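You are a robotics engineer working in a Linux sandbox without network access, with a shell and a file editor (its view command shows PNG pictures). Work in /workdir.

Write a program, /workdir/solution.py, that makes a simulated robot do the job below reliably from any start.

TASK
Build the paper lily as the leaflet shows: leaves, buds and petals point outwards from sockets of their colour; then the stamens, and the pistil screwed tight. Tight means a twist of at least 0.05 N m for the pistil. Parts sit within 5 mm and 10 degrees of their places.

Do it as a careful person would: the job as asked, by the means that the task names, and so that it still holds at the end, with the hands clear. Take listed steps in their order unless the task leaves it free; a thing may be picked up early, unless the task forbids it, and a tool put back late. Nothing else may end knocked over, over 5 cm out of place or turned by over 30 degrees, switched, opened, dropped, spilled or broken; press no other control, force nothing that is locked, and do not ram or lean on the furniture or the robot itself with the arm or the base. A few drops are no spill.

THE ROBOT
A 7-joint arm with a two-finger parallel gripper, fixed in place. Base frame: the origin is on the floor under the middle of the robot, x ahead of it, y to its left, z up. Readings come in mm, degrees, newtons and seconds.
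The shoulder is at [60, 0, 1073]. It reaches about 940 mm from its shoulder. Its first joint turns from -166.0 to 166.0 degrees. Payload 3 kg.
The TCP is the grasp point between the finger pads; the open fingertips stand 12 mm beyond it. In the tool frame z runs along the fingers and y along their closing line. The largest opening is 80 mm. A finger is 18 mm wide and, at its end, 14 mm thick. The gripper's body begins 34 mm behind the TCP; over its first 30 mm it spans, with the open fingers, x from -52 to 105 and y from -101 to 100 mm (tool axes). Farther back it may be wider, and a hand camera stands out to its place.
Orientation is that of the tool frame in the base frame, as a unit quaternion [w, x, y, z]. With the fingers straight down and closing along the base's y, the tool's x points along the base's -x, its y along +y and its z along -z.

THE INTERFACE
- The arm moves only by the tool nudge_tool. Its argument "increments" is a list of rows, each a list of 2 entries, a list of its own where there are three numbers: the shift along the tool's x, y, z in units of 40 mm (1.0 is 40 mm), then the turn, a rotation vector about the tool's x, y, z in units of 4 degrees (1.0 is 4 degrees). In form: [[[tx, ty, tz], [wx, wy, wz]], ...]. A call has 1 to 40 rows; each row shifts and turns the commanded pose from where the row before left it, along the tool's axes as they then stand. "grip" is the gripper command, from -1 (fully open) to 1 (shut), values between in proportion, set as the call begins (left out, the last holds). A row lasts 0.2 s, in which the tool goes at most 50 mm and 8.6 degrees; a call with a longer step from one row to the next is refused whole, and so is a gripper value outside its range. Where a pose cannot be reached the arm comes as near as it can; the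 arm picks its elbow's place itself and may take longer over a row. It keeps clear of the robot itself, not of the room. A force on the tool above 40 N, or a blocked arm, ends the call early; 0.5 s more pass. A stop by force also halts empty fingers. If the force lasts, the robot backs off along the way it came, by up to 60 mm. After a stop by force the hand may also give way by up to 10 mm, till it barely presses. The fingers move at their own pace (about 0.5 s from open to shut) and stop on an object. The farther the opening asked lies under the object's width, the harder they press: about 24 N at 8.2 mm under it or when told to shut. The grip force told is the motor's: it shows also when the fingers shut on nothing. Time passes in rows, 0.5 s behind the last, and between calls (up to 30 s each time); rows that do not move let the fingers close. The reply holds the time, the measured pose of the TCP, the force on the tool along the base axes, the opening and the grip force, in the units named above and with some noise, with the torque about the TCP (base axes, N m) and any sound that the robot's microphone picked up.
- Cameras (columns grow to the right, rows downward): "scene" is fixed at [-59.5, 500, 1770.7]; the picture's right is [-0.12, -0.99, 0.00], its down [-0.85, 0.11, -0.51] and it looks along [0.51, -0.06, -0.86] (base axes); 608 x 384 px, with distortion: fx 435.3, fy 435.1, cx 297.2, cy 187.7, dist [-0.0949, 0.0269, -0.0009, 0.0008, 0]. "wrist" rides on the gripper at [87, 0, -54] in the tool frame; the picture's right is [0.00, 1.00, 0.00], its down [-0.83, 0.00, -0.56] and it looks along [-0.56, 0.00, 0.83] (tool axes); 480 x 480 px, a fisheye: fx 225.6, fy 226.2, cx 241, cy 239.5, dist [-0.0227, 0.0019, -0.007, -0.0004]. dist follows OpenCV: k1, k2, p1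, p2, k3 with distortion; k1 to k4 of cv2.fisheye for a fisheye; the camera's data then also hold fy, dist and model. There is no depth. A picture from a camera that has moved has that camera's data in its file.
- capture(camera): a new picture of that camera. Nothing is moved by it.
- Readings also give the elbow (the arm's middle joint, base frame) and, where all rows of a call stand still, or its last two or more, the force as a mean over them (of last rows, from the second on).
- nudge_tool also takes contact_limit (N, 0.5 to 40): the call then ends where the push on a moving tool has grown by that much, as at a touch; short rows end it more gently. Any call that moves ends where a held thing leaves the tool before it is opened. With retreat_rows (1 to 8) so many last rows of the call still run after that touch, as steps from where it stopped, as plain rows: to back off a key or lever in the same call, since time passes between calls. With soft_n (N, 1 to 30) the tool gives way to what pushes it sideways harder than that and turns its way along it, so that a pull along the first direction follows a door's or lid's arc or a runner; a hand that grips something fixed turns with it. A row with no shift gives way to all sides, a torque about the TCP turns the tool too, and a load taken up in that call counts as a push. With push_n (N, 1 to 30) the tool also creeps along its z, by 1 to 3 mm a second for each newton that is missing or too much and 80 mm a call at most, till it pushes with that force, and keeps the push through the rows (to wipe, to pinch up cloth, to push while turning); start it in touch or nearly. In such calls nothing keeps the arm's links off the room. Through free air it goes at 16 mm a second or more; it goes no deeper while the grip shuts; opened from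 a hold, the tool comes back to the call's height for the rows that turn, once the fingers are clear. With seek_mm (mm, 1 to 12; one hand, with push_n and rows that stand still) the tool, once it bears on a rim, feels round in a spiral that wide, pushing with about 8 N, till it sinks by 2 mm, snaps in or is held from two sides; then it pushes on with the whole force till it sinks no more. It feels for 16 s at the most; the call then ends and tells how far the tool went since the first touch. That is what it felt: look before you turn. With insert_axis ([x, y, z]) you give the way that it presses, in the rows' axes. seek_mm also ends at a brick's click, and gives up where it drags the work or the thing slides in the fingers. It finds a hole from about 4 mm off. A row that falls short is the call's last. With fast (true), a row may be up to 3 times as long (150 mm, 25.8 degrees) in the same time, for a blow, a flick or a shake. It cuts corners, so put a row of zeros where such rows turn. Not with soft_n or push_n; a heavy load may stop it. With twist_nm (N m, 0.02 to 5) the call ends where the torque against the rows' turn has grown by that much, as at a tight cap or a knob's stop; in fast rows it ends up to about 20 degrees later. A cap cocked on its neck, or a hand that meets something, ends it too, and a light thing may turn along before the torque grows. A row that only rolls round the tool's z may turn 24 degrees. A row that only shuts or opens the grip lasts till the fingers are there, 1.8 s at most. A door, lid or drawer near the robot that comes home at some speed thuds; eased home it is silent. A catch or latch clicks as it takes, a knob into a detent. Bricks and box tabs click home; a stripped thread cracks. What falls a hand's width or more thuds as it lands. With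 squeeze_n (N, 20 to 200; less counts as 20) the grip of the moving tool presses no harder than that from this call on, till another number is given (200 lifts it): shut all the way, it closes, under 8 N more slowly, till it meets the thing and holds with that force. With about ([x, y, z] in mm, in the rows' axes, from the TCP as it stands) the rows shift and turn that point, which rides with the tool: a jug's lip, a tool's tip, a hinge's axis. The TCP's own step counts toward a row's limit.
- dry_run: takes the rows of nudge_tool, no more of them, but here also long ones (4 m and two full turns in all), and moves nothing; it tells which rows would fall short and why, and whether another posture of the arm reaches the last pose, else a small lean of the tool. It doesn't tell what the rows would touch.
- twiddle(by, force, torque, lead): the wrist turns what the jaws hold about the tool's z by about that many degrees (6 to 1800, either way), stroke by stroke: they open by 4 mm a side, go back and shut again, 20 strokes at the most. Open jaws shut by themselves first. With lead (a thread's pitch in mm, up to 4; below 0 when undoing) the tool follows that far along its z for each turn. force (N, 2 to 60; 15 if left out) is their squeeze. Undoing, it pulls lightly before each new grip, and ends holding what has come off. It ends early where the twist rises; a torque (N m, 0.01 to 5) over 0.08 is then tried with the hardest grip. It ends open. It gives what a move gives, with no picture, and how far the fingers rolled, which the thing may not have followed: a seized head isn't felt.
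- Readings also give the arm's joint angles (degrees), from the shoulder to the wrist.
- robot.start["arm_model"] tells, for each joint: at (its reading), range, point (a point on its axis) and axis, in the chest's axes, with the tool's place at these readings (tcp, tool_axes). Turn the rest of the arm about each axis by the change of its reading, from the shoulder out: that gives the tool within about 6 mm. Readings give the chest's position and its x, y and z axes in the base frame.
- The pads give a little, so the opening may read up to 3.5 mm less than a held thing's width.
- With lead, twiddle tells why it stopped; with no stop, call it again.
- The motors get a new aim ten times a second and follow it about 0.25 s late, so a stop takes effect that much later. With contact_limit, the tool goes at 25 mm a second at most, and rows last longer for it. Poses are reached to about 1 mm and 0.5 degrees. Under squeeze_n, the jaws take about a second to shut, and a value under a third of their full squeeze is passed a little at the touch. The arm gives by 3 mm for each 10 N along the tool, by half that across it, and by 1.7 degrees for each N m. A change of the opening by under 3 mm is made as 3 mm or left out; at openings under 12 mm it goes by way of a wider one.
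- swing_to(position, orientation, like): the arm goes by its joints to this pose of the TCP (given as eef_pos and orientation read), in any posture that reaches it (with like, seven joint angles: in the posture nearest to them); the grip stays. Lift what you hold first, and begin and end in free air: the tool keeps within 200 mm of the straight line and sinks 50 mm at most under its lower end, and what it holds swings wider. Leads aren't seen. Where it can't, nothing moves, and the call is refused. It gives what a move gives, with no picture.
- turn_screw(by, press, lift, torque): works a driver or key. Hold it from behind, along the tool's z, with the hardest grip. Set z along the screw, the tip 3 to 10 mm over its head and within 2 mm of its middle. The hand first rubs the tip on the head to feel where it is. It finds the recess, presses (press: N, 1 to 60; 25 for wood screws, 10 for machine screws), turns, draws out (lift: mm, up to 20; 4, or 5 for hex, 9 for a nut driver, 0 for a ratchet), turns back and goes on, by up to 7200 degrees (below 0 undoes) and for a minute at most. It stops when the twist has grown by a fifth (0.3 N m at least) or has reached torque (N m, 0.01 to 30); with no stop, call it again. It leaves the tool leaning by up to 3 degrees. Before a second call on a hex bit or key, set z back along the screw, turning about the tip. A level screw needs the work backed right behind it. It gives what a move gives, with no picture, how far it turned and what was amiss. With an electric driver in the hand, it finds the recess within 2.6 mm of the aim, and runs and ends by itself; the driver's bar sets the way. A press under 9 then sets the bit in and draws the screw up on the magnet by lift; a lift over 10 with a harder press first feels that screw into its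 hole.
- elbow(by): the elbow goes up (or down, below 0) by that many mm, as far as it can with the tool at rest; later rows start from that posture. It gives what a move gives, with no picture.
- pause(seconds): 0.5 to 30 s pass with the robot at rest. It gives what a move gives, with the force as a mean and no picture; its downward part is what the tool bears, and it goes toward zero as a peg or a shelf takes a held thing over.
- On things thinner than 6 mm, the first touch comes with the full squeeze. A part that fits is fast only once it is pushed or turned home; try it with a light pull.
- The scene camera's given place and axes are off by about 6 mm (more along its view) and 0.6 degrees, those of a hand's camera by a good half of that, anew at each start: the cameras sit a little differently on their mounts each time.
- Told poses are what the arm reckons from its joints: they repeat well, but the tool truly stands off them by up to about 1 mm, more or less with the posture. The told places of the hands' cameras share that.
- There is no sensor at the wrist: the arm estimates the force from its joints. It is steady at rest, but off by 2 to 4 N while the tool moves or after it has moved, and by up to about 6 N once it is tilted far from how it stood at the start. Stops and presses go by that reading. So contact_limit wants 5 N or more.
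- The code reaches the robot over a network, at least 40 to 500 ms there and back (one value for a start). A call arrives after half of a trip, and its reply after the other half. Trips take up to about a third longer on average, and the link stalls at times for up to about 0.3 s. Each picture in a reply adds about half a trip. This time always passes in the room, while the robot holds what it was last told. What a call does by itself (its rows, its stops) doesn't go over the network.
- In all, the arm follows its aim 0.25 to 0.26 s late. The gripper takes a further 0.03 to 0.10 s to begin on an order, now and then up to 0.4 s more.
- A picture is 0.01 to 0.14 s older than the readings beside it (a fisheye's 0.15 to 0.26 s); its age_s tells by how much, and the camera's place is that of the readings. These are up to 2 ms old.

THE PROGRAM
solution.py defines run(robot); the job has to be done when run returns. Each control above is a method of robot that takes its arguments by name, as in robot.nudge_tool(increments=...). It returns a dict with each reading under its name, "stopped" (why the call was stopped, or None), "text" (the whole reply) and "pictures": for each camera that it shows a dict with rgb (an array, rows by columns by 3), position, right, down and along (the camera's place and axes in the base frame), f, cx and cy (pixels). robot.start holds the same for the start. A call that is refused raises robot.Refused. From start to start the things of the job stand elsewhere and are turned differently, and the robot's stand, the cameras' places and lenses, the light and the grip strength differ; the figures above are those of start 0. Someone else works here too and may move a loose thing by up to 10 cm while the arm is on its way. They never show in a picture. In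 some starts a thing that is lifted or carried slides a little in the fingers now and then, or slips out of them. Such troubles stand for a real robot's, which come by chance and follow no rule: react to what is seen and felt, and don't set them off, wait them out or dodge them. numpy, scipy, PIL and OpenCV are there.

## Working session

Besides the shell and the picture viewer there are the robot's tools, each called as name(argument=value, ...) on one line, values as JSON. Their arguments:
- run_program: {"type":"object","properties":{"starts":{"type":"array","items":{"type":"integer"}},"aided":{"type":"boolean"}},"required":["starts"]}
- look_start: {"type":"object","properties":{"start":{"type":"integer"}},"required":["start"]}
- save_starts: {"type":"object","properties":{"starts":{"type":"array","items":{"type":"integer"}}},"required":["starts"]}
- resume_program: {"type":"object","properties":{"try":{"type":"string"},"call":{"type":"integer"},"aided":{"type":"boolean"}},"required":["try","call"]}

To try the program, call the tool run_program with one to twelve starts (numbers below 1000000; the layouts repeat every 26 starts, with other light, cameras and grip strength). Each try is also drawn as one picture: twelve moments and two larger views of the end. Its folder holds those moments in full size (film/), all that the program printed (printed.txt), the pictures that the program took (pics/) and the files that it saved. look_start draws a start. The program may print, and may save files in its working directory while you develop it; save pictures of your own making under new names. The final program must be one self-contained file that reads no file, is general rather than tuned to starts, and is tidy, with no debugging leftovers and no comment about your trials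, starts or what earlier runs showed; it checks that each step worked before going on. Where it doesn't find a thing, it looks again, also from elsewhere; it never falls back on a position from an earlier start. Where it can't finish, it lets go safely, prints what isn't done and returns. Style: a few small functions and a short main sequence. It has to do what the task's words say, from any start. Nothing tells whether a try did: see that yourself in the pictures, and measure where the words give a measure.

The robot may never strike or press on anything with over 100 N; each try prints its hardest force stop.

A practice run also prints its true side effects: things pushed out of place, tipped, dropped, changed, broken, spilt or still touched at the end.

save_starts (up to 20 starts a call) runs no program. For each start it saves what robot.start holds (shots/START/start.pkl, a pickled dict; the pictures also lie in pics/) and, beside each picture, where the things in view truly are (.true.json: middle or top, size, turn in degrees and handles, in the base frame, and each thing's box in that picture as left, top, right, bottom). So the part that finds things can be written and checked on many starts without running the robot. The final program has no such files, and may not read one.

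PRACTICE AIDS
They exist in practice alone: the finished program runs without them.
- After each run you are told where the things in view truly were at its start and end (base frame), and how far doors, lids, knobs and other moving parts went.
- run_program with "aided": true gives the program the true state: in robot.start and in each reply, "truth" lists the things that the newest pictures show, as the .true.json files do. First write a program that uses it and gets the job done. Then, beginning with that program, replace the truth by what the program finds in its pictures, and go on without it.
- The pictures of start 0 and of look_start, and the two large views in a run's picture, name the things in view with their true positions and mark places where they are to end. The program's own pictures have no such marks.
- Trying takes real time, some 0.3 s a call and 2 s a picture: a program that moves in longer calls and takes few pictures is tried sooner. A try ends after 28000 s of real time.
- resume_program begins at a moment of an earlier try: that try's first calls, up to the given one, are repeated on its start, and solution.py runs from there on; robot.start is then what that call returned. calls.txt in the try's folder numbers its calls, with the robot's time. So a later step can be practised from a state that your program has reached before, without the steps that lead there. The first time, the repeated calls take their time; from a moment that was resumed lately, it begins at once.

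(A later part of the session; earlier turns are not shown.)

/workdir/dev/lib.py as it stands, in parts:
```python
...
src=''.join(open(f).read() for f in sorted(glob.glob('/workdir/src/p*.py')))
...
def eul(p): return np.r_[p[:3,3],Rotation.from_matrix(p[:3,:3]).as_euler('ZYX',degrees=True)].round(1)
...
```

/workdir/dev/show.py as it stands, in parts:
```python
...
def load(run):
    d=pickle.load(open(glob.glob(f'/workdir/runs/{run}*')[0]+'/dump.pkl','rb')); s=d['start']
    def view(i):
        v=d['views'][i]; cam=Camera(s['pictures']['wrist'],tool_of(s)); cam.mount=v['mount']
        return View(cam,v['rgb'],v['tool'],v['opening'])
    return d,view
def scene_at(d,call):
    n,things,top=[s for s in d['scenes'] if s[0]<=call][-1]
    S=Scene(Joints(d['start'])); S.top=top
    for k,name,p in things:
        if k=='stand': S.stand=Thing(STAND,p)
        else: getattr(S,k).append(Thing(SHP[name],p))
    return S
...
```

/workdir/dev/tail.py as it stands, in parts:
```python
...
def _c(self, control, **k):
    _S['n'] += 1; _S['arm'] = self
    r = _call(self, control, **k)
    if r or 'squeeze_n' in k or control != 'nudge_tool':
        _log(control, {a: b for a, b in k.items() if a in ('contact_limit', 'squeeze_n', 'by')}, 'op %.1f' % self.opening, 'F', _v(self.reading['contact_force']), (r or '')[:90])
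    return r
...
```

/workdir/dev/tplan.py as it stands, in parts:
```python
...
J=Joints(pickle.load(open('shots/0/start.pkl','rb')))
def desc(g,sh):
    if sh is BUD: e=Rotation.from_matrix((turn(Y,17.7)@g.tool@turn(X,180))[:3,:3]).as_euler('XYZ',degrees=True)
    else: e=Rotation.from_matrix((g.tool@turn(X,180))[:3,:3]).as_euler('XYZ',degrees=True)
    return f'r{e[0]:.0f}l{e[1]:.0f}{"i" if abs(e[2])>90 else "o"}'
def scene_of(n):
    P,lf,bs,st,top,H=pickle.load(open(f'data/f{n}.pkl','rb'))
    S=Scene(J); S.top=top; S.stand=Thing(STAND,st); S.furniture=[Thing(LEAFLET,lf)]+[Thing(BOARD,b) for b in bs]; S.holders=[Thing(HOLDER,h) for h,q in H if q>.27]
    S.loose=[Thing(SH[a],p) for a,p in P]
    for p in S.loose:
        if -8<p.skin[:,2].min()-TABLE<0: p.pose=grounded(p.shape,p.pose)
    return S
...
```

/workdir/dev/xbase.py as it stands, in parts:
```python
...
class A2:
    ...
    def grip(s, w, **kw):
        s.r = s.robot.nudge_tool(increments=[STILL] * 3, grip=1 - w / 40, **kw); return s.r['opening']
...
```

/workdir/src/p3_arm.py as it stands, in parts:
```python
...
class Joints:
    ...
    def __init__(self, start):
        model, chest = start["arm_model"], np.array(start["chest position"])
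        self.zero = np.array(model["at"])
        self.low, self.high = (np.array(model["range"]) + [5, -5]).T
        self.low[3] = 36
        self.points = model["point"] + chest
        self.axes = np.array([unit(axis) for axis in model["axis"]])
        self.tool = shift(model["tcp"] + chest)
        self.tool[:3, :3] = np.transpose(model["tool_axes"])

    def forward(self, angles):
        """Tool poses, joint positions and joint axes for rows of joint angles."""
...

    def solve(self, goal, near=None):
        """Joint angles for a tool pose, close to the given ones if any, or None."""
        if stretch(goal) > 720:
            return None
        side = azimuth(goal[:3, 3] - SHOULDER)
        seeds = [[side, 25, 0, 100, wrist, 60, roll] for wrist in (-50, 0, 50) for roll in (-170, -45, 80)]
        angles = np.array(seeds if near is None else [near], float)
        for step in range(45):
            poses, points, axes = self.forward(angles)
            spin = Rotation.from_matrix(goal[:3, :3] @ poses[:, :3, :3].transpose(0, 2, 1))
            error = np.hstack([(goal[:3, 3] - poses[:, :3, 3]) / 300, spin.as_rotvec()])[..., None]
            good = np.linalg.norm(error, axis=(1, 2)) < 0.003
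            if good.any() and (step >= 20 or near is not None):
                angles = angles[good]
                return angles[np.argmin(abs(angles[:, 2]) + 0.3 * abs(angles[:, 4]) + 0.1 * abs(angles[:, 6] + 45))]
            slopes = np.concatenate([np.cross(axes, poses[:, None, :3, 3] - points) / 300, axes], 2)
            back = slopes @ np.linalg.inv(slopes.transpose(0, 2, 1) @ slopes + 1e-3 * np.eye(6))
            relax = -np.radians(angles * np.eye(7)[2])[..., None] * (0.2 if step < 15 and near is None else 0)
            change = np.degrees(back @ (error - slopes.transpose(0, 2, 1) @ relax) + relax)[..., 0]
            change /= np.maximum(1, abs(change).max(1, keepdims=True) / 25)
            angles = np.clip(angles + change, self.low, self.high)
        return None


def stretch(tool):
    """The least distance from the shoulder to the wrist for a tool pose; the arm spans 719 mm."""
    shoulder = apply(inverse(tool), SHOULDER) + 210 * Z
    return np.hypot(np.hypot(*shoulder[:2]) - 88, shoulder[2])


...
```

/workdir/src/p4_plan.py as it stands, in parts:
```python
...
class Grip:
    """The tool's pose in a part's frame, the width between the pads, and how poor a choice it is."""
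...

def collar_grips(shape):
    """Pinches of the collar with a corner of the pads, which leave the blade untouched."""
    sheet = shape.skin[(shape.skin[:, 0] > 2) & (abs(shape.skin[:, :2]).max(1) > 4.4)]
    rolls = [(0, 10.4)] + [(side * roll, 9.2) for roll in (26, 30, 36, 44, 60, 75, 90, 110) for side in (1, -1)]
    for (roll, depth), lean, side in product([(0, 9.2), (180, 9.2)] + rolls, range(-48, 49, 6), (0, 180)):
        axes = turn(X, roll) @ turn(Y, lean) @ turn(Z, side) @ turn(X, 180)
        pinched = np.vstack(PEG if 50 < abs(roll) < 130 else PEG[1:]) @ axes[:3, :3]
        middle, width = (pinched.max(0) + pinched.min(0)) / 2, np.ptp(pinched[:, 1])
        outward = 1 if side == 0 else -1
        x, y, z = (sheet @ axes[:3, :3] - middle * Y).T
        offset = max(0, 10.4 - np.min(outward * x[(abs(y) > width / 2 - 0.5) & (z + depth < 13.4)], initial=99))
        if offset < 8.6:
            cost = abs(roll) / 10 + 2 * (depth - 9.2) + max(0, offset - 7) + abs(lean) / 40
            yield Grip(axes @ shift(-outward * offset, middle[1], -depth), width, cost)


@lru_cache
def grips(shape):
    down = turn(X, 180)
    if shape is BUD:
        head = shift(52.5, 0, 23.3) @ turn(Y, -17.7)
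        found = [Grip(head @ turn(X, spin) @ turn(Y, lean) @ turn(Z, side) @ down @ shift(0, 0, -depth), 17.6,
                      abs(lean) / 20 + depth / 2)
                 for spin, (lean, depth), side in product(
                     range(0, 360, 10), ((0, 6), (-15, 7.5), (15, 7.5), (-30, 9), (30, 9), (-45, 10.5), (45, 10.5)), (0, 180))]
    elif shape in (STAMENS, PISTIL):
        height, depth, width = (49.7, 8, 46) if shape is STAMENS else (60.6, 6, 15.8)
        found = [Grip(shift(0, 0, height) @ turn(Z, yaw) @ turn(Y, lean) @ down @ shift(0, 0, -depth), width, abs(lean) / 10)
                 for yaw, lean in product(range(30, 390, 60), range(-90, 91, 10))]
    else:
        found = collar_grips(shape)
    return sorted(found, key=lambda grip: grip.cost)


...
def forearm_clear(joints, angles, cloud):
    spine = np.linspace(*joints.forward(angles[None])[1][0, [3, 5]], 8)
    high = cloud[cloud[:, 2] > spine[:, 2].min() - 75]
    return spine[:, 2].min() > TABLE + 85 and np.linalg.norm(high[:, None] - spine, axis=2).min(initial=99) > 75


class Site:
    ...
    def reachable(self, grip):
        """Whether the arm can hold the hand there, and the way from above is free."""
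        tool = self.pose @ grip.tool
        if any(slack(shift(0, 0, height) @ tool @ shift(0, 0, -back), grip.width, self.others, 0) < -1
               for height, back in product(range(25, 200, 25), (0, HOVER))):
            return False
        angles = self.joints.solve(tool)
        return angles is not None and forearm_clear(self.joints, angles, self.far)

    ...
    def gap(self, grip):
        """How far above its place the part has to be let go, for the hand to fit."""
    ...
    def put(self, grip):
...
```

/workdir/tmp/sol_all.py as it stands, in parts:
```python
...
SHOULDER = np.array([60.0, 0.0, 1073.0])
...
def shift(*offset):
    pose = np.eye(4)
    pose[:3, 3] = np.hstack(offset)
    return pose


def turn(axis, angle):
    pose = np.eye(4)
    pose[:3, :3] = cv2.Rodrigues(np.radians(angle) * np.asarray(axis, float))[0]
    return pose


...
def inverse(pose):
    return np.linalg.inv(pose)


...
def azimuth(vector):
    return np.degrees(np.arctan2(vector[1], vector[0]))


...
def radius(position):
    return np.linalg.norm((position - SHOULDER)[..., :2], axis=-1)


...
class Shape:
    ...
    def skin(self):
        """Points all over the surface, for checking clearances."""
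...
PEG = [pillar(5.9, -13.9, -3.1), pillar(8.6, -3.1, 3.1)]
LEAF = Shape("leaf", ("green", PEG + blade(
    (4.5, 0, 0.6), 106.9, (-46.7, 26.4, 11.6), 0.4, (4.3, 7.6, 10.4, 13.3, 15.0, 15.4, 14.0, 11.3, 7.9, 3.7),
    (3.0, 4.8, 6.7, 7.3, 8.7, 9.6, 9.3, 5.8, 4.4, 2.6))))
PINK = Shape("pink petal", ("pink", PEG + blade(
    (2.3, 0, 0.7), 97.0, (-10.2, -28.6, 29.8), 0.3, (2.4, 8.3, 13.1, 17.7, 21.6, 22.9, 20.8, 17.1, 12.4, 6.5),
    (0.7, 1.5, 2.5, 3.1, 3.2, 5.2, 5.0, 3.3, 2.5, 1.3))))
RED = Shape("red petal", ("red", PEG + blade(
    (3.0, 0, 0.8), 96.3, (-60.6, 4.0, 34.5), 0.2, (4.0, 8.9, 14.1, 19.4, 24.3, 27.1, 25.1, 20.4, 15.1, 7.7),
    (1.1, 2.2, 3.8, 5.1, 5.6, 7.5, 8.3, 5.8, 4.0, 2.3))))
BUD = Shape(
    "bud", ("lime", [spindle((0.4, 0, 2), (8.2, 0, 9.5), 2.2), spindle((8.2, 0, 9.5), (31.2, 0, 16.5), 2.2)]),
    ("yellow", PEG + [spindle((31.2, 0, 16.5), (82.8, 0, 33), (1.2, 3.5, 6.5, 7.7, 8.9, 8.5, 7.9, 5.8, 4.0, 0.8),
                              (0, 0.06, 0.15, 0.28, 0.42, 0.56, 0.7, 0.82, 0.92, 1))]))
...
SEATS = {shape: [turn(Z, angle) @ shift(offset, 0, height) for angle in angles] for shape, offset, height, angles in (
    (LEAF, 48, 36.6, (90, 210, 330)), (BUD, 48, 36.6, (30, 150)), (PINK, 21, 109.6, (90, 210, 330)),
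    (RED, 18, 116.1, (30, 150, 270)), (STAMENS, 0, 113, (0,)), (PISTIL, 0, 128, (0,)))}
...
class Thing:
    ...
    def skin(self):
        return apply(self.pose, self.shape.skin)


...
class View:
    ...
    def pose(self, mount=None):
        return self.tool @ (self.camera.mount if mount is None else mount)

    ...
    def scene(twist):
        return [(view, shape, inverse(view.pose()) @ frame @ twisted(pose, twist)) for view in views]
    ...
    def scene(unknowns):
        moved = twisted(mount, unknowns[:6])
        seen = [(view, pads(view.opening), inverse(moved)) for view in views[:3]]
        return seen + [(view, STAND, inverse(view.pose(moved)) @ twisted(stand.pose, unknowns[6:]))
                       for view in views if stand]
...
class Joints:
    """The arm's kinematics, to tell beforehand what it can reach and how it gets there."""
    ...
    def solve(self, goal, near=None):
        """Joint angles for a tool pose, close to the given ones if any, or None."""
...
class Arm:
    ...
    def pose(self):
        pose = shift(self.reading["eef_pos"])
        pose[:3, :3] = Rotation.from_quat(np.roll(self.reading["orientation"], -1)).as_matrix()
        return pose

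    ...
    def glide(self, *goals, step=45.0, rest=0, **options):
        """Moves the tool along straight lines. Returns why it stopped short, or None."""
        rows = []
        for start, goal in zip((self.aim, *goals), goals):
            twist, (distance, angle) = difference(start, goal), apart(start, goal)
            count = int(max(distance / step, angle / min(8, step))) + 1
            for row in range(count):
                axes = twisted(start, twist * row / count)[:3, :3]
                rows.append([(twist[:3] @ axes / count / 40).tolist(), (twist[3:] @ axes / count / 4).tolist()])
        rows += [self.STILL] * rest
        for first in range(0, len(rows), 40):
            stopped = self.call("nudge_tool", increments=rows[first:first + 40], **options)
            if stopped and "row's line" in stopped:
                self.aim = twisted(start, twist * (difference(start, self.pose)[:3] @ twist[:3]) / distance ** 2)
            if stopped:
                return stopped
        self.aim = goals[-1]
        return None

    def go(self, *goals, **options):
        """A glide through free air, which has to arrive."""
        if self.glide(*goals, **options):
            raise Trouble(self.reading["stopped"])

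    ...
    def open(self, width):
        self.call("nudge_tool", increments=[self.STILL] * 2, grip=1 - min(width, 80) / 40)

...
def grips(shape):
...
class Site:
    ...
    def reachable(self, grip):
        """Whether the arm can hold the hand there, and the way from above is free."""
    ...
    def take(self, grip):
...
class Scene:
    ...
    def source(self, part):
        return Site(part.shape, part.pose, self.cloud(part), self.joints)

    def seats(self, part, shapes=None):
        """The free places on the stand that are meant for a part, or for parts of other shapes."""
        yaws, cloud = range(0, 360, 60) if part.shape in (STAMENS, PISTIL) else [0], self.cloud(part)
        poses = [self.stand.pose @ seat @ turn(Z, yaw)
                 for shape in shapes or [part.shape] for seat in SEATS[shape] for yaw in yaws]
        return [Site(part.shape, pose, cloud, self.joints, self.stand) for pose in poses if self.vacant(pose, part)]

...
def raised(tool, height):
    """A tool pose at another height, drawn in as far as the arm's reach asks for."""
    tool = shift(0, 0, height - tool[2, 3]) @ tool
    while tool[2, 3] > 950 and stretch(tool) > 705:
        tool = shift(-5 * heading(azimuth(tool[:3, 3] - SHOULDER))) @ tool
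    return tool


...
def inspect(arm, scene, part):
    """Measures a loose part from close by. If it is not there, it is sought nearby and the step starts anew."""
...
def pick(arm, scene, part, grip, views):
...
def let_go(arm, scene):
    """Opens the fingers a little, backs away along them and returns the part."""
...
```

View /workdir/tmp/a.png

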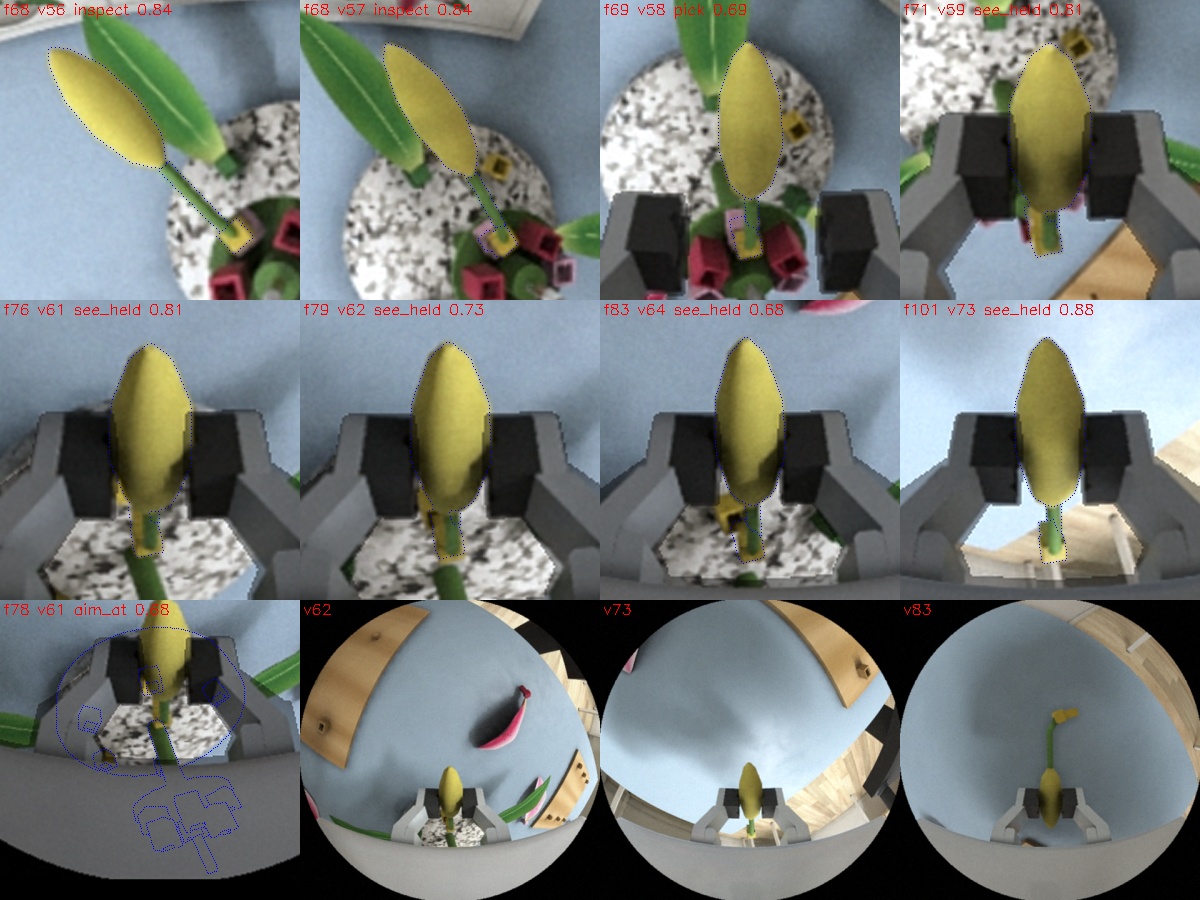

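```bash
cd /workdir && L=runs/020_start9/log.txt; grep -v " f[0-9]* see_held\|f[0-9]* pick\|aim_at" $L | sed 's/stopped in //; s/: the force on.*//; s/nudge_tool //' | cut -c1-120 > tmp/l.txt; awk '/c1269  bring/{f=1} f' tmp/l.txt | head -42;  echo ...; grep "squeeze\|first_move\|TROUB" tmp/l.txt | head -40
```

```text
c1269  bring === bud 607.8 465.6 848.8 -144.9 0.0 -0.0 r718 cpu197
c1277      f409 inspect bud v 236 237 q 0.83 d -0.4 -1.1 1.1 3.4 -2.9 -0.2
c1277    inspect -> 607.3 464.4 849.9 -145.1 4.3 -1.2 low 95.8
c1277    first_move -> 3.1 r-0l0o stand(581.0 496.6 775.9 155.5 -0.0 -0.0) gap 0.0
c1287      {'squeeze_n': 20} op 14.8 F 3.5 -0.9 -0.1 
c1291    pick -> held-plan 0.3 -1.5 1.8 0.4 1.8 1.1
c1291    insert stand(581.0 496.6 775.9 155.5 -0.0 -0.0) gap 0.0
c1312    insert -> off -2.3 0.4 0.7 -2.0 1.3 0.5
c1319      f424 seated bud v 244 245 q 0.17 d -0.4 1.3 -4.1 0.9 0.3 2.7
c1319    seated -> False
c1319  bring === bud 581.9 497.9 771.9 157.5 -0.6 -0.7 r721 cpu198
c1326      f425 inspect bud v 246 247 q 0.35 d -3.0 -0.4 1.7 2.1 -22.8 -4.5
c1326    inspect -> 562.8 503.7 773.6 158.3 43.5 7.6 low -1.3
c1326    first_move -> 10.8 r-10l0i stand(643.8 467.9 848.8 -24.5 0.0 0.0) gap 0.0
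c1335      {'squeeze_n': 20} op 14.5 F 2.3 -0.2 -1.0 
c1339    pick -> held-plan -2.7 1.4 6.4 1.8 -3.7 1.3
c1339    insert stand(643.8 467.9 848.8 -24.5 0.0 0.0) gap 0.0
c1354      {'contact_limit': 6} op 14.5 F 3.2 0.1 -1.4 row 7
c1367      {'contact_limit': 6} op 14.6 F 6.7 -1.4 -0.5 row 9
c1374      {'contact_limit': 6} op 14.6 F 5.8 -0.2 -0.3 row 10
c1419      TROUBLE the bud does not go in
c1419  recover 
c1420    lay table(361.6 325.8 753.7 0.0 27.0 0.0)
c1425      {'contact_limit': 6} op 14.3 F 1.2 0.3 1.2 row 9
c1427  bring === bud 361.6 325.8 753.7 0.0 27.0 0.0 r443 cpu207
c1434      f460 inspect bud v 264 265 q 0.62 d -12.1 -15.1 -7.4 19.5 -5.0 9.8
c1434    inspect -> 348.9 312.7 744.7 31.5 -3.3 87.2 low -0.0
c1434    first_move -> 11.5 r-90l0o stand(607.6 464.4 848.9 -144.5 0.0 -0.0) gap 0.0
c1444      {'squeeze_n': 20} op 16.7 F 1.7 -1.1 0.5 
c1448    pick -> held-plan -5.9 0.3 -2.1 6.7 1.7 -0.4
c1448    insert stand(607.6 464.4 848.9 -144.5 0.0 -0.0) gap 0.0
c1461    insert -> off 0.8 0.1 -0.3 0.4 0.6 0.1
c1463  bring === bud 606.6 465.8 848.9 -145.1 0.0 -0.0 r718 cpu210
c1471      f473 inspect bud v 271 272 q 0.64 d 0.2 -1.2 2.3 5.5 -4.0 0.2
c1471    inspect -> 606.8 464.5 851.6 -145.0 6.8 -2.1 low 97.3
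c1471    first_move -> 3.0 r-0l0o stand(581.0 496.6 775.9 155.5 -0.0 -0.0) gap 0.0
c1480      {'squeeze_n': 20} op 14.1 F 2.8 -0.1 0.6 
c1484    pick -> held-plan 0.6 0.5 0.7 -0.0 1.1 -0.4
c1484    insert stand(581.0 496.6 775.9 155.5 -0.0 -0.0) gap 0.0
c1500    insert -> off 1.1 -0.0 0.2 -0.1 -1.6 -0.0
c1507      f486 seated bud v 278 279 q 0.70 d 1.6 -0.5 -2.5 0.1 -7.2 -0.8
c1507    seated -> True
...
c56    first_move -> 1.9 r0l18i stand(585.6 448.8 775.8 -144.5 0.0 -0.0) gap 3.7
c67      {'squeeze_n': 25} op 8.2 F -0.5 -1.3 1.7 
c112    first_move -> 3.7 r0l18i stand(668.3 456.7 775.8 -24.5 0.0 0.0) gap 3.7
c123      {'squeeze_n': 25} op 8.2 F -1.5 -1.3 0.9 
c154      TROUBLE no free way for the hand
c165    first_move -> 35.1 r-0l0o holder(207.6 526.3 764.0 135.0 0.0 0.0) gap 0.0
c178      {'squeeze_n': 25} op 8.2 F 0.0 -0.9 0.0 
c207    first_move -> 37.4 r-0l0o holder(207.6 526.3 764.0 135.0 0.0 0.0) gap 0.0
c218      {'squeeze_n': 25} op 8.0 F 0.7 -0.8 1.1 
c254    first_move -> 37.4 r-0l0o holder(207.6 526.3 764.0 135.0 0.0 0.0) gap 0.0
c264      {'squeeze_n': 25} op 8.0 F 0.6 -0.5 0.0 
c337      TROUBLE the leaf does not go in
c352    first_move -> 35.1 r-0l0o holder(207.6 526.3 764.0 135.0 0.0 0.0) gap 0.0
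c362      {'squeeze_n': 25} op 8.1 F 1.0 -1.6 -0.7 
c440      TROUBLE the leaf does not go in
c455    first_move -> 35.1 r0l0i holder(207.6 526.3 764.0 135.0 0.0 0.0) gap 0.0
c465      {'squeeze_n': 25} op 8.2 F 1.1 0.4 -0.4 
c500    first_move -> 37.4 r-0l0o holder(207.6 526.3 764.0 135.0 0.0 0.0) gap 0.0
c511      {'squeeze_n': 25} op 8.0 F 0.6 -0.3 0.7 
c572    first_move -> 37.4 r-0l0o holder(207.6 526.3 764.0 135.0 0.0 0.0) gap 0.0
c583      {'squeeze_n': 25} op 8.0 F 0.0 -0.8 0.4 
c645    first_move -> 37.4 r-0l0o holder(207.6 526.3 764.0 135.0 0.0 0.0) gap 0.0
c656      {'squeeze_n': 25} op 8.0 F 1.0 -1.6 -0.4 
c714    first_move -> 37.4 r-0l0o holder(207.6 526.3 764.0 135.0 0.0 0.0) gap 0.0
c725      {'squeeze_n': 25} op 8.0 F 1.5 -1.4 0.1 
c782    first_move -> 37.4 r-0l0o holder(207.6 526.3 764.0 135.0 0.0 0.0) gap 0.0
c792      {'squeeze_n': 25} op 8.0 F 0.8 -0.1 1.0 
c862    first_move -> 37.4 r-0l0o holder(207.6 526.3 764.0 135.0 0.0 0.0) gap 0.0
c872      {'squeeze_n': 25} op 8.0 F 1.4 0.0 0.5 
c945      TROUBLE the leaf does not go in
c960    first_move -> 35.1 r-0l0o holder(207.6 526.3 764.0 135.0 0.0 0.0) gap 0.0
c969      {'squeeze_n': 25} op 8.4 F 2.2 -0.6 0.9 
c1040      TROUBLE the leaf does not go in
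c1055    first_move -> 35.1 r0l0i holder(207.6 526.3 764.0 135.0 0.0 0.0) gap 0.0
c1066      {'squeeze_n': 25} op 8.2 F 1.4 -1.2 -0.2 
c1068      TROUBLE row 2: the held thing left the tool; the commanded pose is now the measured one
c1076    first_move -> 35.2 r-0l-6o holder(207.6 526.3 764.0 135.0 0.0 0.0) gap 0.0
c1084      {'squeeze_n': 25} op 8.2 F 1.4 -1.9 -0.8 
c1164      TROUBLE the leaf does not go in
c1179    first_move -> 35.2 r0l-6i holder(207.6 526.3 764.0 135.0 0.0 0.0) gap 0.0
```

```bash
cd /workdir && sed -i "s/'op %.1f' % self.opening, 'F'/'op %.1f g%.0f' % (self.opening, self.reading['gripper_force']), 'F'/" dev/tail.py && cat > tmp/only.py <<'E'
def build(arm, scene, shape):
    if shape is not BUD: return
    r = radius(scene.stand.pose[:3, 3]); F = {739: 20, 647: 26, 726: 34, 528: 45, 554: 70}; F = F[min(F, key=lambda k: abs(k - r))]
    part = min([p for p in scene.loose if p.shape is BUD and abs(p.pose[2, 2]) < .4], key=lambda p: abs(radius(p.middle) - 600))
    views = inspect(arm, scene, part); src = scene.source(part)
    g = next(g for g in grips(BUD) if src.take(g) < 3 and src.reachable(g))
    sh = arm.shut; arm.shut = lambda f: sh(F)
    pick(arm, scene, part, g, views)
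    print('F', F, arm.opening, arm.reading['gripper_force'])
    arm.go(shift(0, 0, -39) @ arm.aim, step=8); let_go(arm, scene)
E
./mk tmp/only.py
cat > tmp/t6.py <<'E'
from show import *
d,view=load('020_start11'); J=Joints(d['start']); print(J.low,J.high)
for i in (54,55,56,57): print(i,d['views'][i]['angles'],eul(d['views'][i]['tool']))
for i in (46,47,48,49,53): print(i,d['views'][i]['angles'],eul(d['views'][i]['tool']))
E
./py tmp/t6.py
```

```text
1395 solution.py
[-159.  -94. -159.   36. -159.  -28. -204.] [159.  94. 159. 169. 159. 174. 114.]
54 [  42.2   16.3   -6.5  121.1    6.9   27.9 -190.5] [ 567.9  366.6  949.8   40.9  -15.  -179.8]
55 [  53.5   16.2   -7.5  121.2    1.8   27.8 -175.9] [ 495.9  449.9  950.6   40.9  -15.  -179.8]
56 [  42.8   16.6   -6.9  120.9    7.2   27.7 -190.5] [ 568.1  369.   948.8   40.9  -15.2 -179.8]
57 [  54.3   16.6   -8.2  121.     2.1   27.4 -175.9] [ 495.5  452.4  948.8   40.9  -15.2 -179.8]
46 [ 28.5  55.8 -40.9  95.3  46.7  36.4  -4.6] [ 753.3 -102.9  795.6  151.6   11.2 -178.8]
47 [  86.3   43.3  -36.9  100.8  -70.9   56.2 -122. ] [576.  468.7 945.7  64.5 -14.7 103. ]
48 [  85.5   50.9  -36.2   96.9  -68.8   56.8 -118.4] [578.4 471.1 895.8  63.6 -15.1 101.5]
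49 [  85.2   52.4  -35.8   96.4  -69.4   56.1 -116.3] [578.8 471.7 882.2  64.3 -15.9 101.4]
53 [  84.6   52.7  -35.4   96.6  -70.4   55.  -110.6] [579.  471.3 874.2  63.9 -20.6 102.2]
```

run_program(starts=[9,11,7,8,6], aided=true)

```text
start 9: the program ran to its end; ended at 100 s after 49 calls; force stops 0; side effects: none; picture: runs/021_start9/film.png
truly, at the start (base frame, mm): flower stand middle [625.0, 477.0, 809.0], turned 125.0 degrees; paper leaf middle [448.0, 355.0, 745.0], turned -99.0 degrees; paper leaf middle [371.0, 302.0, 745.0], turned 132.0 degrees; paper leaf middle [625.0, 287.0, 745.0], turned -68.0 degrees; paper bud middle [597.0, 80.0, 751.0], turned -149.0 degrees; paper bud middle [722.0, 355.0, 747.0], turned 70.0 degrees; pink petal middle [471.0, 777.0, 745.0], turned -95.0 degrees; pink petal middle [397.0, 609.0, 767.0], turned 45.0 degrees; pink petal middle [299.0, 423.0, 749.0], turned 61.0 degrees; red petal middle [819.0, 207.0, 751.0], turned -114.0 degrees; red petal middle [921.0, -18.0, 746.0], turned 91.0 degrees; red petal middle [814.0, -69.0, 746.0], turned -36.0 degrees; stamen ring middle [683.0, -1.0, 766.0], turned 47.0 degrees; pistil middle [700.0, 85.0, 783.0], turned -135.0 degrees
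truly, at the end (base frame, mm): flower stand middle [625.0, 477.0, 809.0], turned 125.0 degrees; paper leaf middle [448.0, 355.0, 745.0], turned -99.0 degrees; paper leaf middle [371.0, 302.0, 745.0], turned 132.0 degrees; paper leaf middle [625.0, 287.0, 745.0], turned -68.0 degrees; paper bud middle [597.0, 80.0, 751.0], turned -149.0 degrees; paper bud middle [722.0, 355.0, 747.0], turned 70.0 degrees; pink petal middle [471.0, 777.0, 745.0], turned -95.0 degrees; pink petal middle [397.0, 609.0, 767.0], turned 45.0 degrees; pink petal middle [299.0, 423.0, 749.0], turned 61.0 degrees; red petal middle [819.0, 207.0, 751.0], turned -114.0 degrees; red petal middle [921.0, -18.0, 746.0], turned 91.0 degrees; red petal middle [814.0, -69.0, 746.0], turned -36.0 degrees; stamen ring middle [683.0, -1.0, 766.0], turned 47.0 degrees; pistil middle [700.0, 85.0, 783.0], turned -135.0 degrees; leaflet middle [752.0, 637.0, 873.0], turned -42.0 degrees; peg board middle [318.0, 530.0, 750.0], turned -45.0 degrees
t):
  File "solution.py", line 1381, in run
    try: _run(robot)
         ~~~~^^^^^^^
  File "solution.py", line 1310, in run
    build(arm, scene, shape)
    ~~~~~^^^^^^^^^^^^^^^^^^^
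  File "solution.py", line 1389, in build
    part = min([p for p in scene.loose if p.shape is BUD and abs(p.pose[2, 2]) < .4], key=lambda p: abs(radius(p.middle) - 600))
ValueError: min() iterable argument is empty

mounted 0 calls 49 cpu 17 troubles 0 []

start 11: the program ran to its end; ended at 130 s after 68 calls; force stops 0; side effects: none; picture: runs/021_start11/film.png
truly, at the start (base frame, mm): flower stand middle [573.0, 395.0, 809.0], turned -130.0 degrees; paper leaf middle [120.0, 576.0, 749.0], turned 6.0 degrees; paper leaf middle [433.0, 594.0, 745.0], turned 121.0 degrees; paper leaf middle [301.0, 309.0, 745.0], turned -78.0 degrees; paper bud middle [932.0, 46.0, 747.0], turned -169.0 degrees; paper bud middle [766.0, -119.0, 747.0], turned 168.0 degrees; pink petal middle [416.0, 428.0, 745.0], turned -111.0 degrees; pink petal middle [187.0, 731.0, 745.0], turned 171.0 degrees; pink petal middle [347.0, 711.0, 745.0], turned -65.0 degrees; red petal middle [462.0, 262.0, 746.0], turned 20.0 degrees; red petal middle [811.0, 282.0, 746.0], turned 75.0 degrees; red petal middle [581.0, 7.0, 746.0], turned 112.0 degrees; stamen ring middle [673.0, 139.0, 775.0], turned 102.0 degrees; pistil middle [629.0, 85.0, 783.0], turned -135.0 degrees
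truly, at the end (base frame, mm): flower stand middle [573.0, 395.0, 809.0], turned -130.0 degrees; paper leaf middle [120.0, 576.0, 749.0], turned 6.0 degrees; paper leaf middle [301.0, 309.0, 745.0], turned -78.0 degrees; paper bud middle [932.0, 46.0, 747.0], turned -169.0 degrees; paper bud middle [767.0, -119.0, 747.0], turned 169.0 degrees; pink petal middle [416.0, 428.0, 745.0], turned -111.0 degrees; red petal middle [462.0, 262.0, 746.0], turned 20.0 degrees; red petal middle [811.0, 282.0, 746.0], turned 75.0 degrees; red petal middle [581.0, 7.0, 746.0], turned 112.0 degrees; pistil middle [629.0, 85.0, 783.0], turned -135.0 degrees; peg board middle [672.0, 106.0, 750.0], turned -45.0 degrees
F 26 16.7 24.1
mounted 0 calls 68 cpu 16 troubles 0 []

start 7: the program ran to its end; ended at 120 s after 70 calls; force stops 0; side effects: none; picture: runs/021_start7/film.png
truly, at the start (base frame, mm): flower stand middle [695.0, 352.0, 809.0], turned 135.0 degrees; paper leaf middle [299.0, 787.0, 745.0], turned 45.0 degrees; paper leaf middle [560.0, 402.0, 745.0], turned 8.0 degrees; paper leaf middle [535.0, 644.0, 745.0], turned 32.0 degrees; paper bud middle [806.0, -22.0, 750.0], turned -49.0 degrees; paper bud middle [625.0, 29.0, 747.0], turned -174.0 degrees; pink petal middle [235.0, 440.0, 745.0], turned 139.0 degrees; pink petal middle [407.0, 342.0, 745.0], turned 128.0 degrees; pink petal middle [471.0, 698.0, 745.0], turned 63.0 degrees; red petal middle [572.0, 247.0, 746.0], turned -77.0 degrees; red petal middle [820.0, 184.0, 773.0], turned 45.0 degrees; red petal middle [946.0, 29.0, 746.0], turned 40.0 degrees; stamen ring middle [699.0, -32.0, 766.0], turned -43.0 degrees; pistil middle [700.0, 85.0, 783.0], turned -135.0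 degrees; peg board middle [742.0, 106.0, 750.0], turned -45.0 degrees
truly, at the end (base frame, mm): flower stand middle [695.0, 352.0, 809.0], turned 135.0 degrees; paper leaf middle [299.0, 787.0, 745.0], turned 45.0 degrees; paper leaf middle [560.0, 402.0, 745.0], turned 8.0 degrees; paper leaf middle [535.0, 644.0, 745.0], turned 32.0 degrees; paper bud middle [806.0, -22.0, 750.0], turned -49.0 degrees; paper bud middle [623.0, 28.0, 747.0], turned -174.0 degrees; pink petal middle [235.0, 440.0, 745.0], turned 139.0 degrees; pink petal middle [407.0, 342.0, 745.0], turned 128.0 degrees; pink petal middle [471.0, 698.0, 745.0], turned 63.0 degrees; red petal middle [572.0, 247.0, 746.0], turned -77.0 degrees; red petal middle [820.0, 184.0, 773.0], turned 45.0 degrees; red petal middle [946.0, 29.0, 746.0], turned 40.0 degrees; stamen ring middle [699.0, -32.0, 766.0], turned -43.0 degrees; pistil middle [700.0, 85.0, 783.0], turned -135.0 degrees; peg board middle [742.0, 106.0, 750.0], turned -45.0 degrees
F 34 16.7 27.0
mounted 0 calls 70 cpu 18 troubles 0 []

start 8: the program ran to its end; ended at 170 s after 74 calls; force stops 0; side effects: none; picture: runs/021_start8/film.png
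truly, at the start (base frame, mm): flower stand middle [438.0, 368.0, 809.0], turned -45.0 degrees; paper leaf middle [164.0, 403.0, 754.0], turned 98.0 degrees; paper leaf middle [365.0, 271.0, 745.0], turned -67.0 degrees; paper leaf middle [255.0, 555.0, 749.0], turned 144.0 degrees; paper bud middle [792.0, 31.0, 747.0], turned -91.0 degrees; paper bud middle [574.0, -71.0, 749.0], turned 49.0 degrees; pink petal middle [34.0, 663.0, 749.0], turned -15.0 degrees; pink petal middle [330.0, 648.0, 745.0], turned -13.0 degrees; pink petal middle [393.0, 512.0, 745.0], turned -163.0 degrees; red petal middle [752.0, 253.0, 746.0], turned 28.0 degrees; red petal middle [439.0, 80.0, 746.0], turned 93.0 degrees; red petal middle [585.0, 331.0, 746.0], turned -139.0 degrees; stamen ring middle [804.0, 173.0, 766.0], turned -127.0 degrees; pistil middle [559.0, 85.0, 783.0], turned -135.0 degrees; peg board middle [601.0, 106.0, 750.0], turned -45.0 degrees
truly, at the end (base frame, mm): flower stand middle [438.0, 368.0, 809.0], turned -45.0 degrees; paper leaf middle [164.0, 403.0, 754.0], turned 98.0 degrees; paper leaf middle [365.0, 271.0, 745.0], turned -67.0 degrees; paper leaf middle [255.0, 555.0, 749.0], turned 144.0 degrees; paper bud middle [792.0, 31.0, 747.0], turned -91.0 degrees; paper bud middle [574.0, -71.0, 750.0], turned 50.0 degrees; pink petal middle [34.0, 663.0, 749.0], turned -15.0 degrees; pink petal middle [330.0, 648.0, 745.0], turned -13.0 degrees; pink petal middle [393.0, 512.0, 745.0], turned -163.0 degrees; red petal middle [752.0, 253.0, 746.0], turned 28.0 degrees; red petal middle [439.0, 80.0, 746.0], turned 93.0 degrees; red petal middle [585.0, 331.0, 746.0], turned -139.0 degrees; stamen ring middle [804.0, 173.0, 766.0], turned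 -127.0 degrees; pistil middle [559.0, 85.0, 783.0], turned -135.0 degrees; peg board middle [601.0, 106.0, 750.0], turned -45.0 degrees
F 45 16.4 39.4
mounted 0 calls 74 cpu 24 troubles 0 []

start 6: the program ran to its end; ended at 130 s after 71 calls; force stops 0; side effects: none; picture: runs/021_start6/film.png
truly, at the start (base frame, mm): flower stand middle [497.0, 340.0, 809.0], turned -147.0 degrees; paper leaf middle [179.0, 349.0, 749.0], turned 108.0 degrees; paper leaf middle [405.0, 251.0, 745.0], turned -48.0 degrees; paper leaf middle [147.0, 585.0, 745.0], turned 61.0 degrees; paper bud middle [548.0, 198.0, 747.0], turned 21.0 degrees; paper bud middle [738.0, -77.0, 750.0], turned -53.0 degrees; pink petal middle [330.0, 741.0, 745.0], turned 131.0 degrees; pink petal middle [386.0, 640.0, 745.0], turned -121.0 degrees; pink petal middle [411.0, 554.0, 745.0], turned 49.0 degrees; red petal middle [681.0, 323.0, 746.0], turned -137.0 degrees; red petal middle [848.0, 123.0, 746.0], turned 12.0 degrees; red petal middle [765.0, 30.0, 773.0], turned 44.0 degrees; stamen ring middle [510.0, 34.0, 775.0], turned 7.0 degrees; pistil middle [591.0, -13.0, 783.0], turned -136.0 degrees; peg board middle [634.0, 8.0, 750.0], turned -46.0 degrees
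truly, at the end (base frame, mm): flower stand middle [497.0, 340.0, 809.0], turned -147.0 degrees; paper leaf middle [179.0, 349.0, 749.0], turned 108.0 degrees; paper leaf middle [405.0, 251.0, 745.0], turned -48.0 degrees; paper leaf middle [147.0, 585.0, 745.0], turned 61.0 degrees; paper bud middle [548.0, 199.0, 747.0], turned 21.0 degrees; paper bud middle [738.0, -77.0, 750.0], turned -53.0 degrees; pink petal middle [330.0, 741.0, 745.0], turned 131.0 degrees; pink petal middle [386.0, 640.0, 745.0], turned -121.0 degrees; pink petal middle [411.0, 554.0, 745.0], turned 49.0 degrees; red petal middle [681.0, 323.0, 746.0], turned -137.0 degrees; stamen ring middle [510.0, 34.0, 775.0], turned 7.0 degrees; pistil middle [591.0, -13.0, 783.0], turned -136.0 degrees; peg board middle [634.0, 8.0, 750.0], turned -46.0 degrees; leaflet middle [777.0, 489.0, 873.0], turned -43.0 degrees; peg board middle [247.0, 460.0, 750.0], turned -45.0 degrees
F 70 16.8 24.0
mounted 0 calls 71 cpu 18 troubles 0 []
```

```bash
cd /workdir && python3 - <<'E'
s=open('src/p4_plan.py').read()
s=s.replace('''        found = [Grip(head @ turn(X, spin) @ turn(Y, lean) @ turn(Z, side) @ down @ shift(0, 0, -depth), 17.6,
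                      abs(lean) / 20 + depth / 2)
                 for spin, (lean, depth), side in product(
                     range(0, 360, 10), ((0, 6), (-15, 7.5), (15, 7.5), (-30, 9), (30, 9), (-45, 10.5), (45, 10.5)), (0, 180))]
''','''        found = [Grip(head @ turn(X, spin) @ turn(Y, lean) @ turn(Z, side) @ down @ shift(0, 0, -7 - abs(lean) / 12),
                      17, 3 + abs(lean) / 15 + 3 * (side == 0) + 6 * np.cos(np.radians(spin)) ** 2)
                 for spin, lean, side in product(range(0, 360, 10), range(-45, 46, 15), (0, 180))]
        found += [grip for grip in collar_grips(shape) if abs(grip.tool[1, 1]) > 0.99]
''')
open('src/p4_plan.py','w').write(s)
E
cat > tmp/t6.py <<'E'
from show import *
from tplan import desc,scene_of
d,view=load('020_start11'); S=scene_at(d,252); p=[p for p in S.loose if p.shape is BUD and p.pose[2,3]>800][0]; J=S.joints
head = shift(52.5, 0, 23.3) @ turn(Y, -17.7); goal=p.pose@head@turn(X,-10)@turn(X,180)@shift(0,0,-36)
f=J.solve(goal); print(f, [J.solve(raised(goal,h),f) for h in (950,1000,1100)], J.solve(raised(d['views'][55]['tool'],975),d['views'][55]['angles']))
for n in (0,1,2,7,9):
    S=scene_of(n); st=S.stand.pose; S.mounted=[Thing(LEAF,st@s@turn(Y,4)) for s in SEATS[LEAF]]; S.loose=[]; b=Thing(BUD,np.eye(4))
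    for s in S.seats(b)+S.seats(b,[RED,PINK])[::3][:2*(n==0)]:
        gs=[g for g in grips(BUD) if g.width<9 and s.put(g)<np.inf]
        print(n,' '.join(f'{desc(g,LEAF)}:{s.gap(g):.0f}{"" if s.reachable(g) else "x"}{"t" if s.take(g)<np.inf else ""}' for g in gs if g.cost<2.2))
E
./py tmp/t6.py
```

```text
None [None, None, None] [  53.75   13.68   -7.84  120.63    1.15   30.84 -175.48]
0 r0l18i:7 r0l24i:4 r-0l30o:0 r0l30i:0 r-0l36o:0 r0l36i:0 r-0l42o:0 r0l42i:0 r-0l48o:0 r0l48i:0
0 r0l18i:7 r0l24i:4 r-0l30o:0x r0l30i:0 r-0l36o:0x r0l36i:0 r-0l42o:0x r0l42i:0 r-0l48o:0x r0l48i:0
0 r-0l0o:0 r0l0i:0 r-0l-6o:0 r0l-6i:0 r-0l6o:0 r0l6i:0 r-0l-12o:0 r0l-12i:0 r-0l12o:0 r0l12i:0 r-0l-18o:0 r0l-18i:0 r-0l18o:0 r0l18i:0 r-0l-24o:0 r0l-24i:0 r-0l24o:0 r0l24i:0 r-0l-30o:0 r0l-30i:0 r-0l30o:0 r0l30i:0 r-0l-36o:0 r0l-36i:0 r-0l36o:0 r0l36i:0 r-0l-42o:0 r0l-42i:0 r-0l42o:0 r0l42i:0 r-0l-48o:0 r0l-48i:0 r-0l48o:0 r0l48i:0
0 r-0l0o:7 r0l0i:7 r-0l6o:6 r0l6i:6 r-0l12o:6 r0l12i:6 r-0l18o:6 r0l18i:6 r-0l24o:5 r0l24i:5 r-0l30o:5 r0l30i:5 r-0l36o:4 r0l36i:4
1 r0l18i:7 r0l24i:4 r-0l30o:0 r0l30i:0 r-0l36o:0 r0l36i:0 r-0l42o:0 r0l42i:0 r-0l48o:0 r0l48i:0
1 r0l18i:7 r0l24i:4 r-0l30o:0 r0l30i:0 r-0l36o:0 r0l36i:0 r-0l42o:0 r0l42i:0 r-0l48o:0 r0l48i:0
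2 r0l18i:6 r0l24i:3 r0l30i:0
2 r0l18i:6 r0l24i:3 r-0l30o:0 r0l30i:0 r-0l36o:0 r0l36i:0 r-0l42o:0 r0l42i:0 r-0l48o:0 r0l48i:0
7 r0l18i:7 r0l24i:4 r-0l30o:0 r0l30i:0 r-0l36o:0 r0l36i:0 r-0l42o:0 r0l42i:0 r-0l48o:0 r0l48i:0
7 r0l18i:6 r0l24i:4 r-0l30o:0 r0l30i:0 r-0l36o:0 r0l36i:0 r-0l42o:1 r0l42i:0 r0l48i:0
9 r0l18i:7 r0l24i:4 r-0l30o:0 r0l30i:0 r-0l36o:0 r0l36i:0 r-0l42o:0 r0l42i:0 r-0l48o:2 r0l48i:0
9 r0l18i:7 r0l24i:4 r-0l30o:0 r0l30i:0 r-0l36o:0 r0l36i:0 r-0l42o:0 r0l42i:0 r-0l48o:0 r0l48i:0
```

```bash
cd /workdir && python3 - <<'E'
s=open('src/p4_plan.py').read()
s=s.replace("offset = max(0, 10.4 - np.min(","offset = max(np.clip(lean / 3, 0, 6), 10.4 - np.min(")
open('src/p4_plan.py','w').write(s)
s=open('src/p3_arm.py').read()
a=s.index('    def solve('); b=s.index('def stretch')
s=s[:a]+'''    def solve(self, goal, near=None, margin=2):
        """Joint angles for a tool pose, close to the given ones if any and a margin off their limits, or None."""
        if stretch(goal) > 720:
            return None
        side = azimuth(goal[:3, 3] - SHOULDER)
        seeds = [[side, 25, 0, 100, wrist, 60, roll] for wrist in (-50, 0, 50) for roll in (-170, -45, 80)]
        angles = np.array(seeds if near is None else [near], float)
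        free = np.ones(angles.shape)
        for step in range(45):
            poses, points, axes = self.forward(angles)
            spin = Rotation.from_matrix(goal[:3, :3] @ poses[:, :3, :3].transpose(0, 2, 1))
            error = np.hstack([(goal[:3, 3] - poses[:, :3, 3]) / 300, spin.as_rotvec()])[..., None]
            good = np.linalg.norm(error, axis=(1, 2)) < 0.003
            if good.any() and (step >= 20 or near is not None):
                angles = angles[good]
                return angles[np.argmin(abs(angles[:, 2]) + 0.3 * abs(angles[:, 4]) + 0.1 * abs(angles[:, 6] + 45))]
            slopes = np.concatenate([np.cross(axes, poses[:, None, :3, 3] - points) / 300, axes], 2) * free[..., None]
            back = slopes @ np.linalg.inv(slopes.transpose(0, 2, 1) @ slopes + 1e-3 * np.eye(6))
            relax = -np.radians(angles * np.eye(7)[2])[..., None] * (0.2 if step < 15 and near is None else 0)
            change = np.degrees(back @ (error - slopes.transpose(0, 2, 1) @ relax) + relax)[..., 0]
            wanted = angles + change / np.maximum(1, abs(change).max(1, keepdims=True) / 25)
            angles = np.clip(wanted, self.low + margin, self.high - margin)
            free = np.where(angles == wanted, 1, 0.2)
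        return None


'''+s[b:]
s=s.replace('''        self.low, self.high = (np.array(model["range"]) + [5, -5]).T
        self.low[3] = 36
''','''        self.low, self.high = np.array(model["range"], float).T
        self.low[3] = 28  # the elbow never locks straight
''')
open('src/p3_arm.py','w').write(s)
s=open('src/p4_plan.py').read()
s=s.replace('''        angles = self.joints.solve(tool)
        return angles is not None and forearm_clear(self.joints, angles, self.far)''','''        angles = self.joints.solve(tool, margin=8)
        return angles is not None and abs(angles[2]) < 50 and forearm_clear(self.joints, angles, self.far)''')
open('src/p4_plan.py','w').write(s)
E
sed -i 's/if g.cost<2.2))/if g.cost<3.7 and s.take(g)<np.inf))/' tmp/t6.py; ./py tmp/t6.py; python3 -c "
import pickle;print(pickle.load(open('/workdir/shots/0/start.pkl','rb'))['arm_model']['range'])"
```

```text
[ 62.6   35.83 -25.88  98.95  35.89  42.87 117.  ] [array([ 69.05,  33.63, -34.28,  97.97,  37.38,  48.67, 117.  ]), array([ 76.65,  32.91, -44.78,  95.7 ,  39.68,  55.72, 117.  ]), array([ 87.3 ,  35.73, -64.02,  87.32,  45.21,  71.42, 117.  ])] [  53.75   13.68   -7.84  120.63    1.15   30.84 -175.48]
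0 
0 
0 r-0l0o:0t r0l0i:0t r-0l-6o:0t r0l-6i:0t r-0l6o:0t r0l6i:0t
0 
1 
1 
2 
2 
7 
7 
9 
9 
[[-164.0, 164.0], [-99.0, 99.0], [-164.0, 164.0], [6.0, 174.0], [-164.0, 164.0], [-33.0, 179.0], [-209.0, 119.0]]
```

```bash
cd /workdir && python3 - <<'E'
s=open('src/p4_plan.py').read()
a=s.index('def collar_grips'); b=s.index('@lru_cache\ndef grips')
s=s[:a]+'''def collar_grips(shape):
    """Pinches of the collar with a corner of the pads, which leave the blade untouched.

    The shallow ones stay above the rim of a socket that the part stands in.
    """
    sheet = shape.skin[(shape.skin[:, 0] > 2) & (abs(shape.skin[:, :2]).max(1) > 4.4)]
    rolls = [0, 180] + [side * roll for roll in (26, 30, 36, 44, 60, 75, 90, 110) for side in (1, -1)]
    for (roll, shallow), lean, side in product([(0, True)] + [(roll, False) for roll in rolls], range(-48, 49, 6), (0, 180)):
        depth = 10.3 + max(lean / 20, -lean / 10) if shallow else 9.2
        axes = turn(X, roll) @ turn(Y, lean) @ turn(Z, side) @ turn(X, 180)
        pinched = np.vstack(PEG if 50 < abs(roll) < 130 else PEG[1:]) @ axes[:3, :3]
        middle, width = (pinched.max(0) + pinched.min(0)) / 2, np.ptp(pinched[:, 1])
        outward = 1 if side == 0 else -1
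        x, y, z = (sheet @ axes[:3, :3] - middle * Y).T
        blade = np.min(outward * x[(abs(y) > width / 2 - 0.5) & (z + depth < 13.4)], initial=99)
        offset = max(np.clip(lean / 3, 0, 6), 10.4 - blade)
        if offset < 8.6 and depth < 12.3:
            cost = abs(roll) / 10 + 2 * (depth - 9.2) + max(0, offset - 7) + abs(lean) / 40
            yield Grip(axes @ shift(-outward * offset, middle[1], -depth), width, cost)


'''+s[b:]
open('src/p4_plan.py','w').write(s)
E
sed -i 's/if g.cost<3.7 and/if g.cost<9 and/' tmp/t6.py; ./py tmp/t6.py | tail -12; cat > tmp/t7.py <<'E'
from tplan import *
for sh in (LEAF,PINK,RED): print(sh.name,len(grips(sh)),' '.join(f'{desc(g,sh)}:{abs(inverse(g.tool)[0,3]):.1f}' for g in sorted(grips(sh),key=lambda g:g.tool[0,2]) if abs(g.tool[1,1])>.99 and g.tool[2,2]<0 and inverse(g.tool)[2,3]<9.3 and g.tool[0,0]>0))
E
./py tmp/t7.py
```

```text
0 
0 
0 r-0l0o:0t r0l0i:0t r-0l6o:0t r0l6i:0t r-0l-6o:0t r0l-6i:0t r-0l12o:0t r0l12i:0t r-0l18o:0t r0l18i:0t r-0l-12o:0t r0l-12i:0t r-0l24o:0t r-0l30o:0t r-0l-18o:0t r0l-18i:0t
0 
1 r-0l30o:0t
1 
2 
2 
7 
7 
9 
9 
leaf 590 r-0l30o:8.3 r-0l24o:7.7 r-0l18o:7.1 r-0l12o:6.6 r-0l6o:6.1 r-0l0o:5.7 r-0l-6o:5.3 r-0l-12o:5.0 r-0l-18o:4.7 r-0l-24o:4.5 r-0l-30o:4.3 r-0l-36o:4.2 r-0l-42o:4.2 r-0l-48o:4.3
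pink petal 546 r-0l36o:8.6 r-0l30o:8.0 r-0l24o:7.5 r-0l18o:7.0 r-0l12o:6.5 r-0l6o:6.1 r-0l0o:5.7 r-0l-6o:5.4 r-0l-12o:5.1 r-0l-18o:4.9 r-0l-24o:4.8 r-0l-30o:4.7 r-0l-36o:4.7 r-0l-42o:4.7 r-0l-48o:4.8
red petal 492 r-0l24o:8.3 r-0l18o:7.9 r-0l12o:7.5 r-0l6o:7.2 r-0l0o:6.8 r-0l-6o:6.6 r-0l-12o:6.3 r-0l-18o:6.1 r-0l-24o:6.0 r-0l-30o:5.9 r-0l-36o:5.8 r-0l-42o:5.8 r-0l-48o:5.9
```

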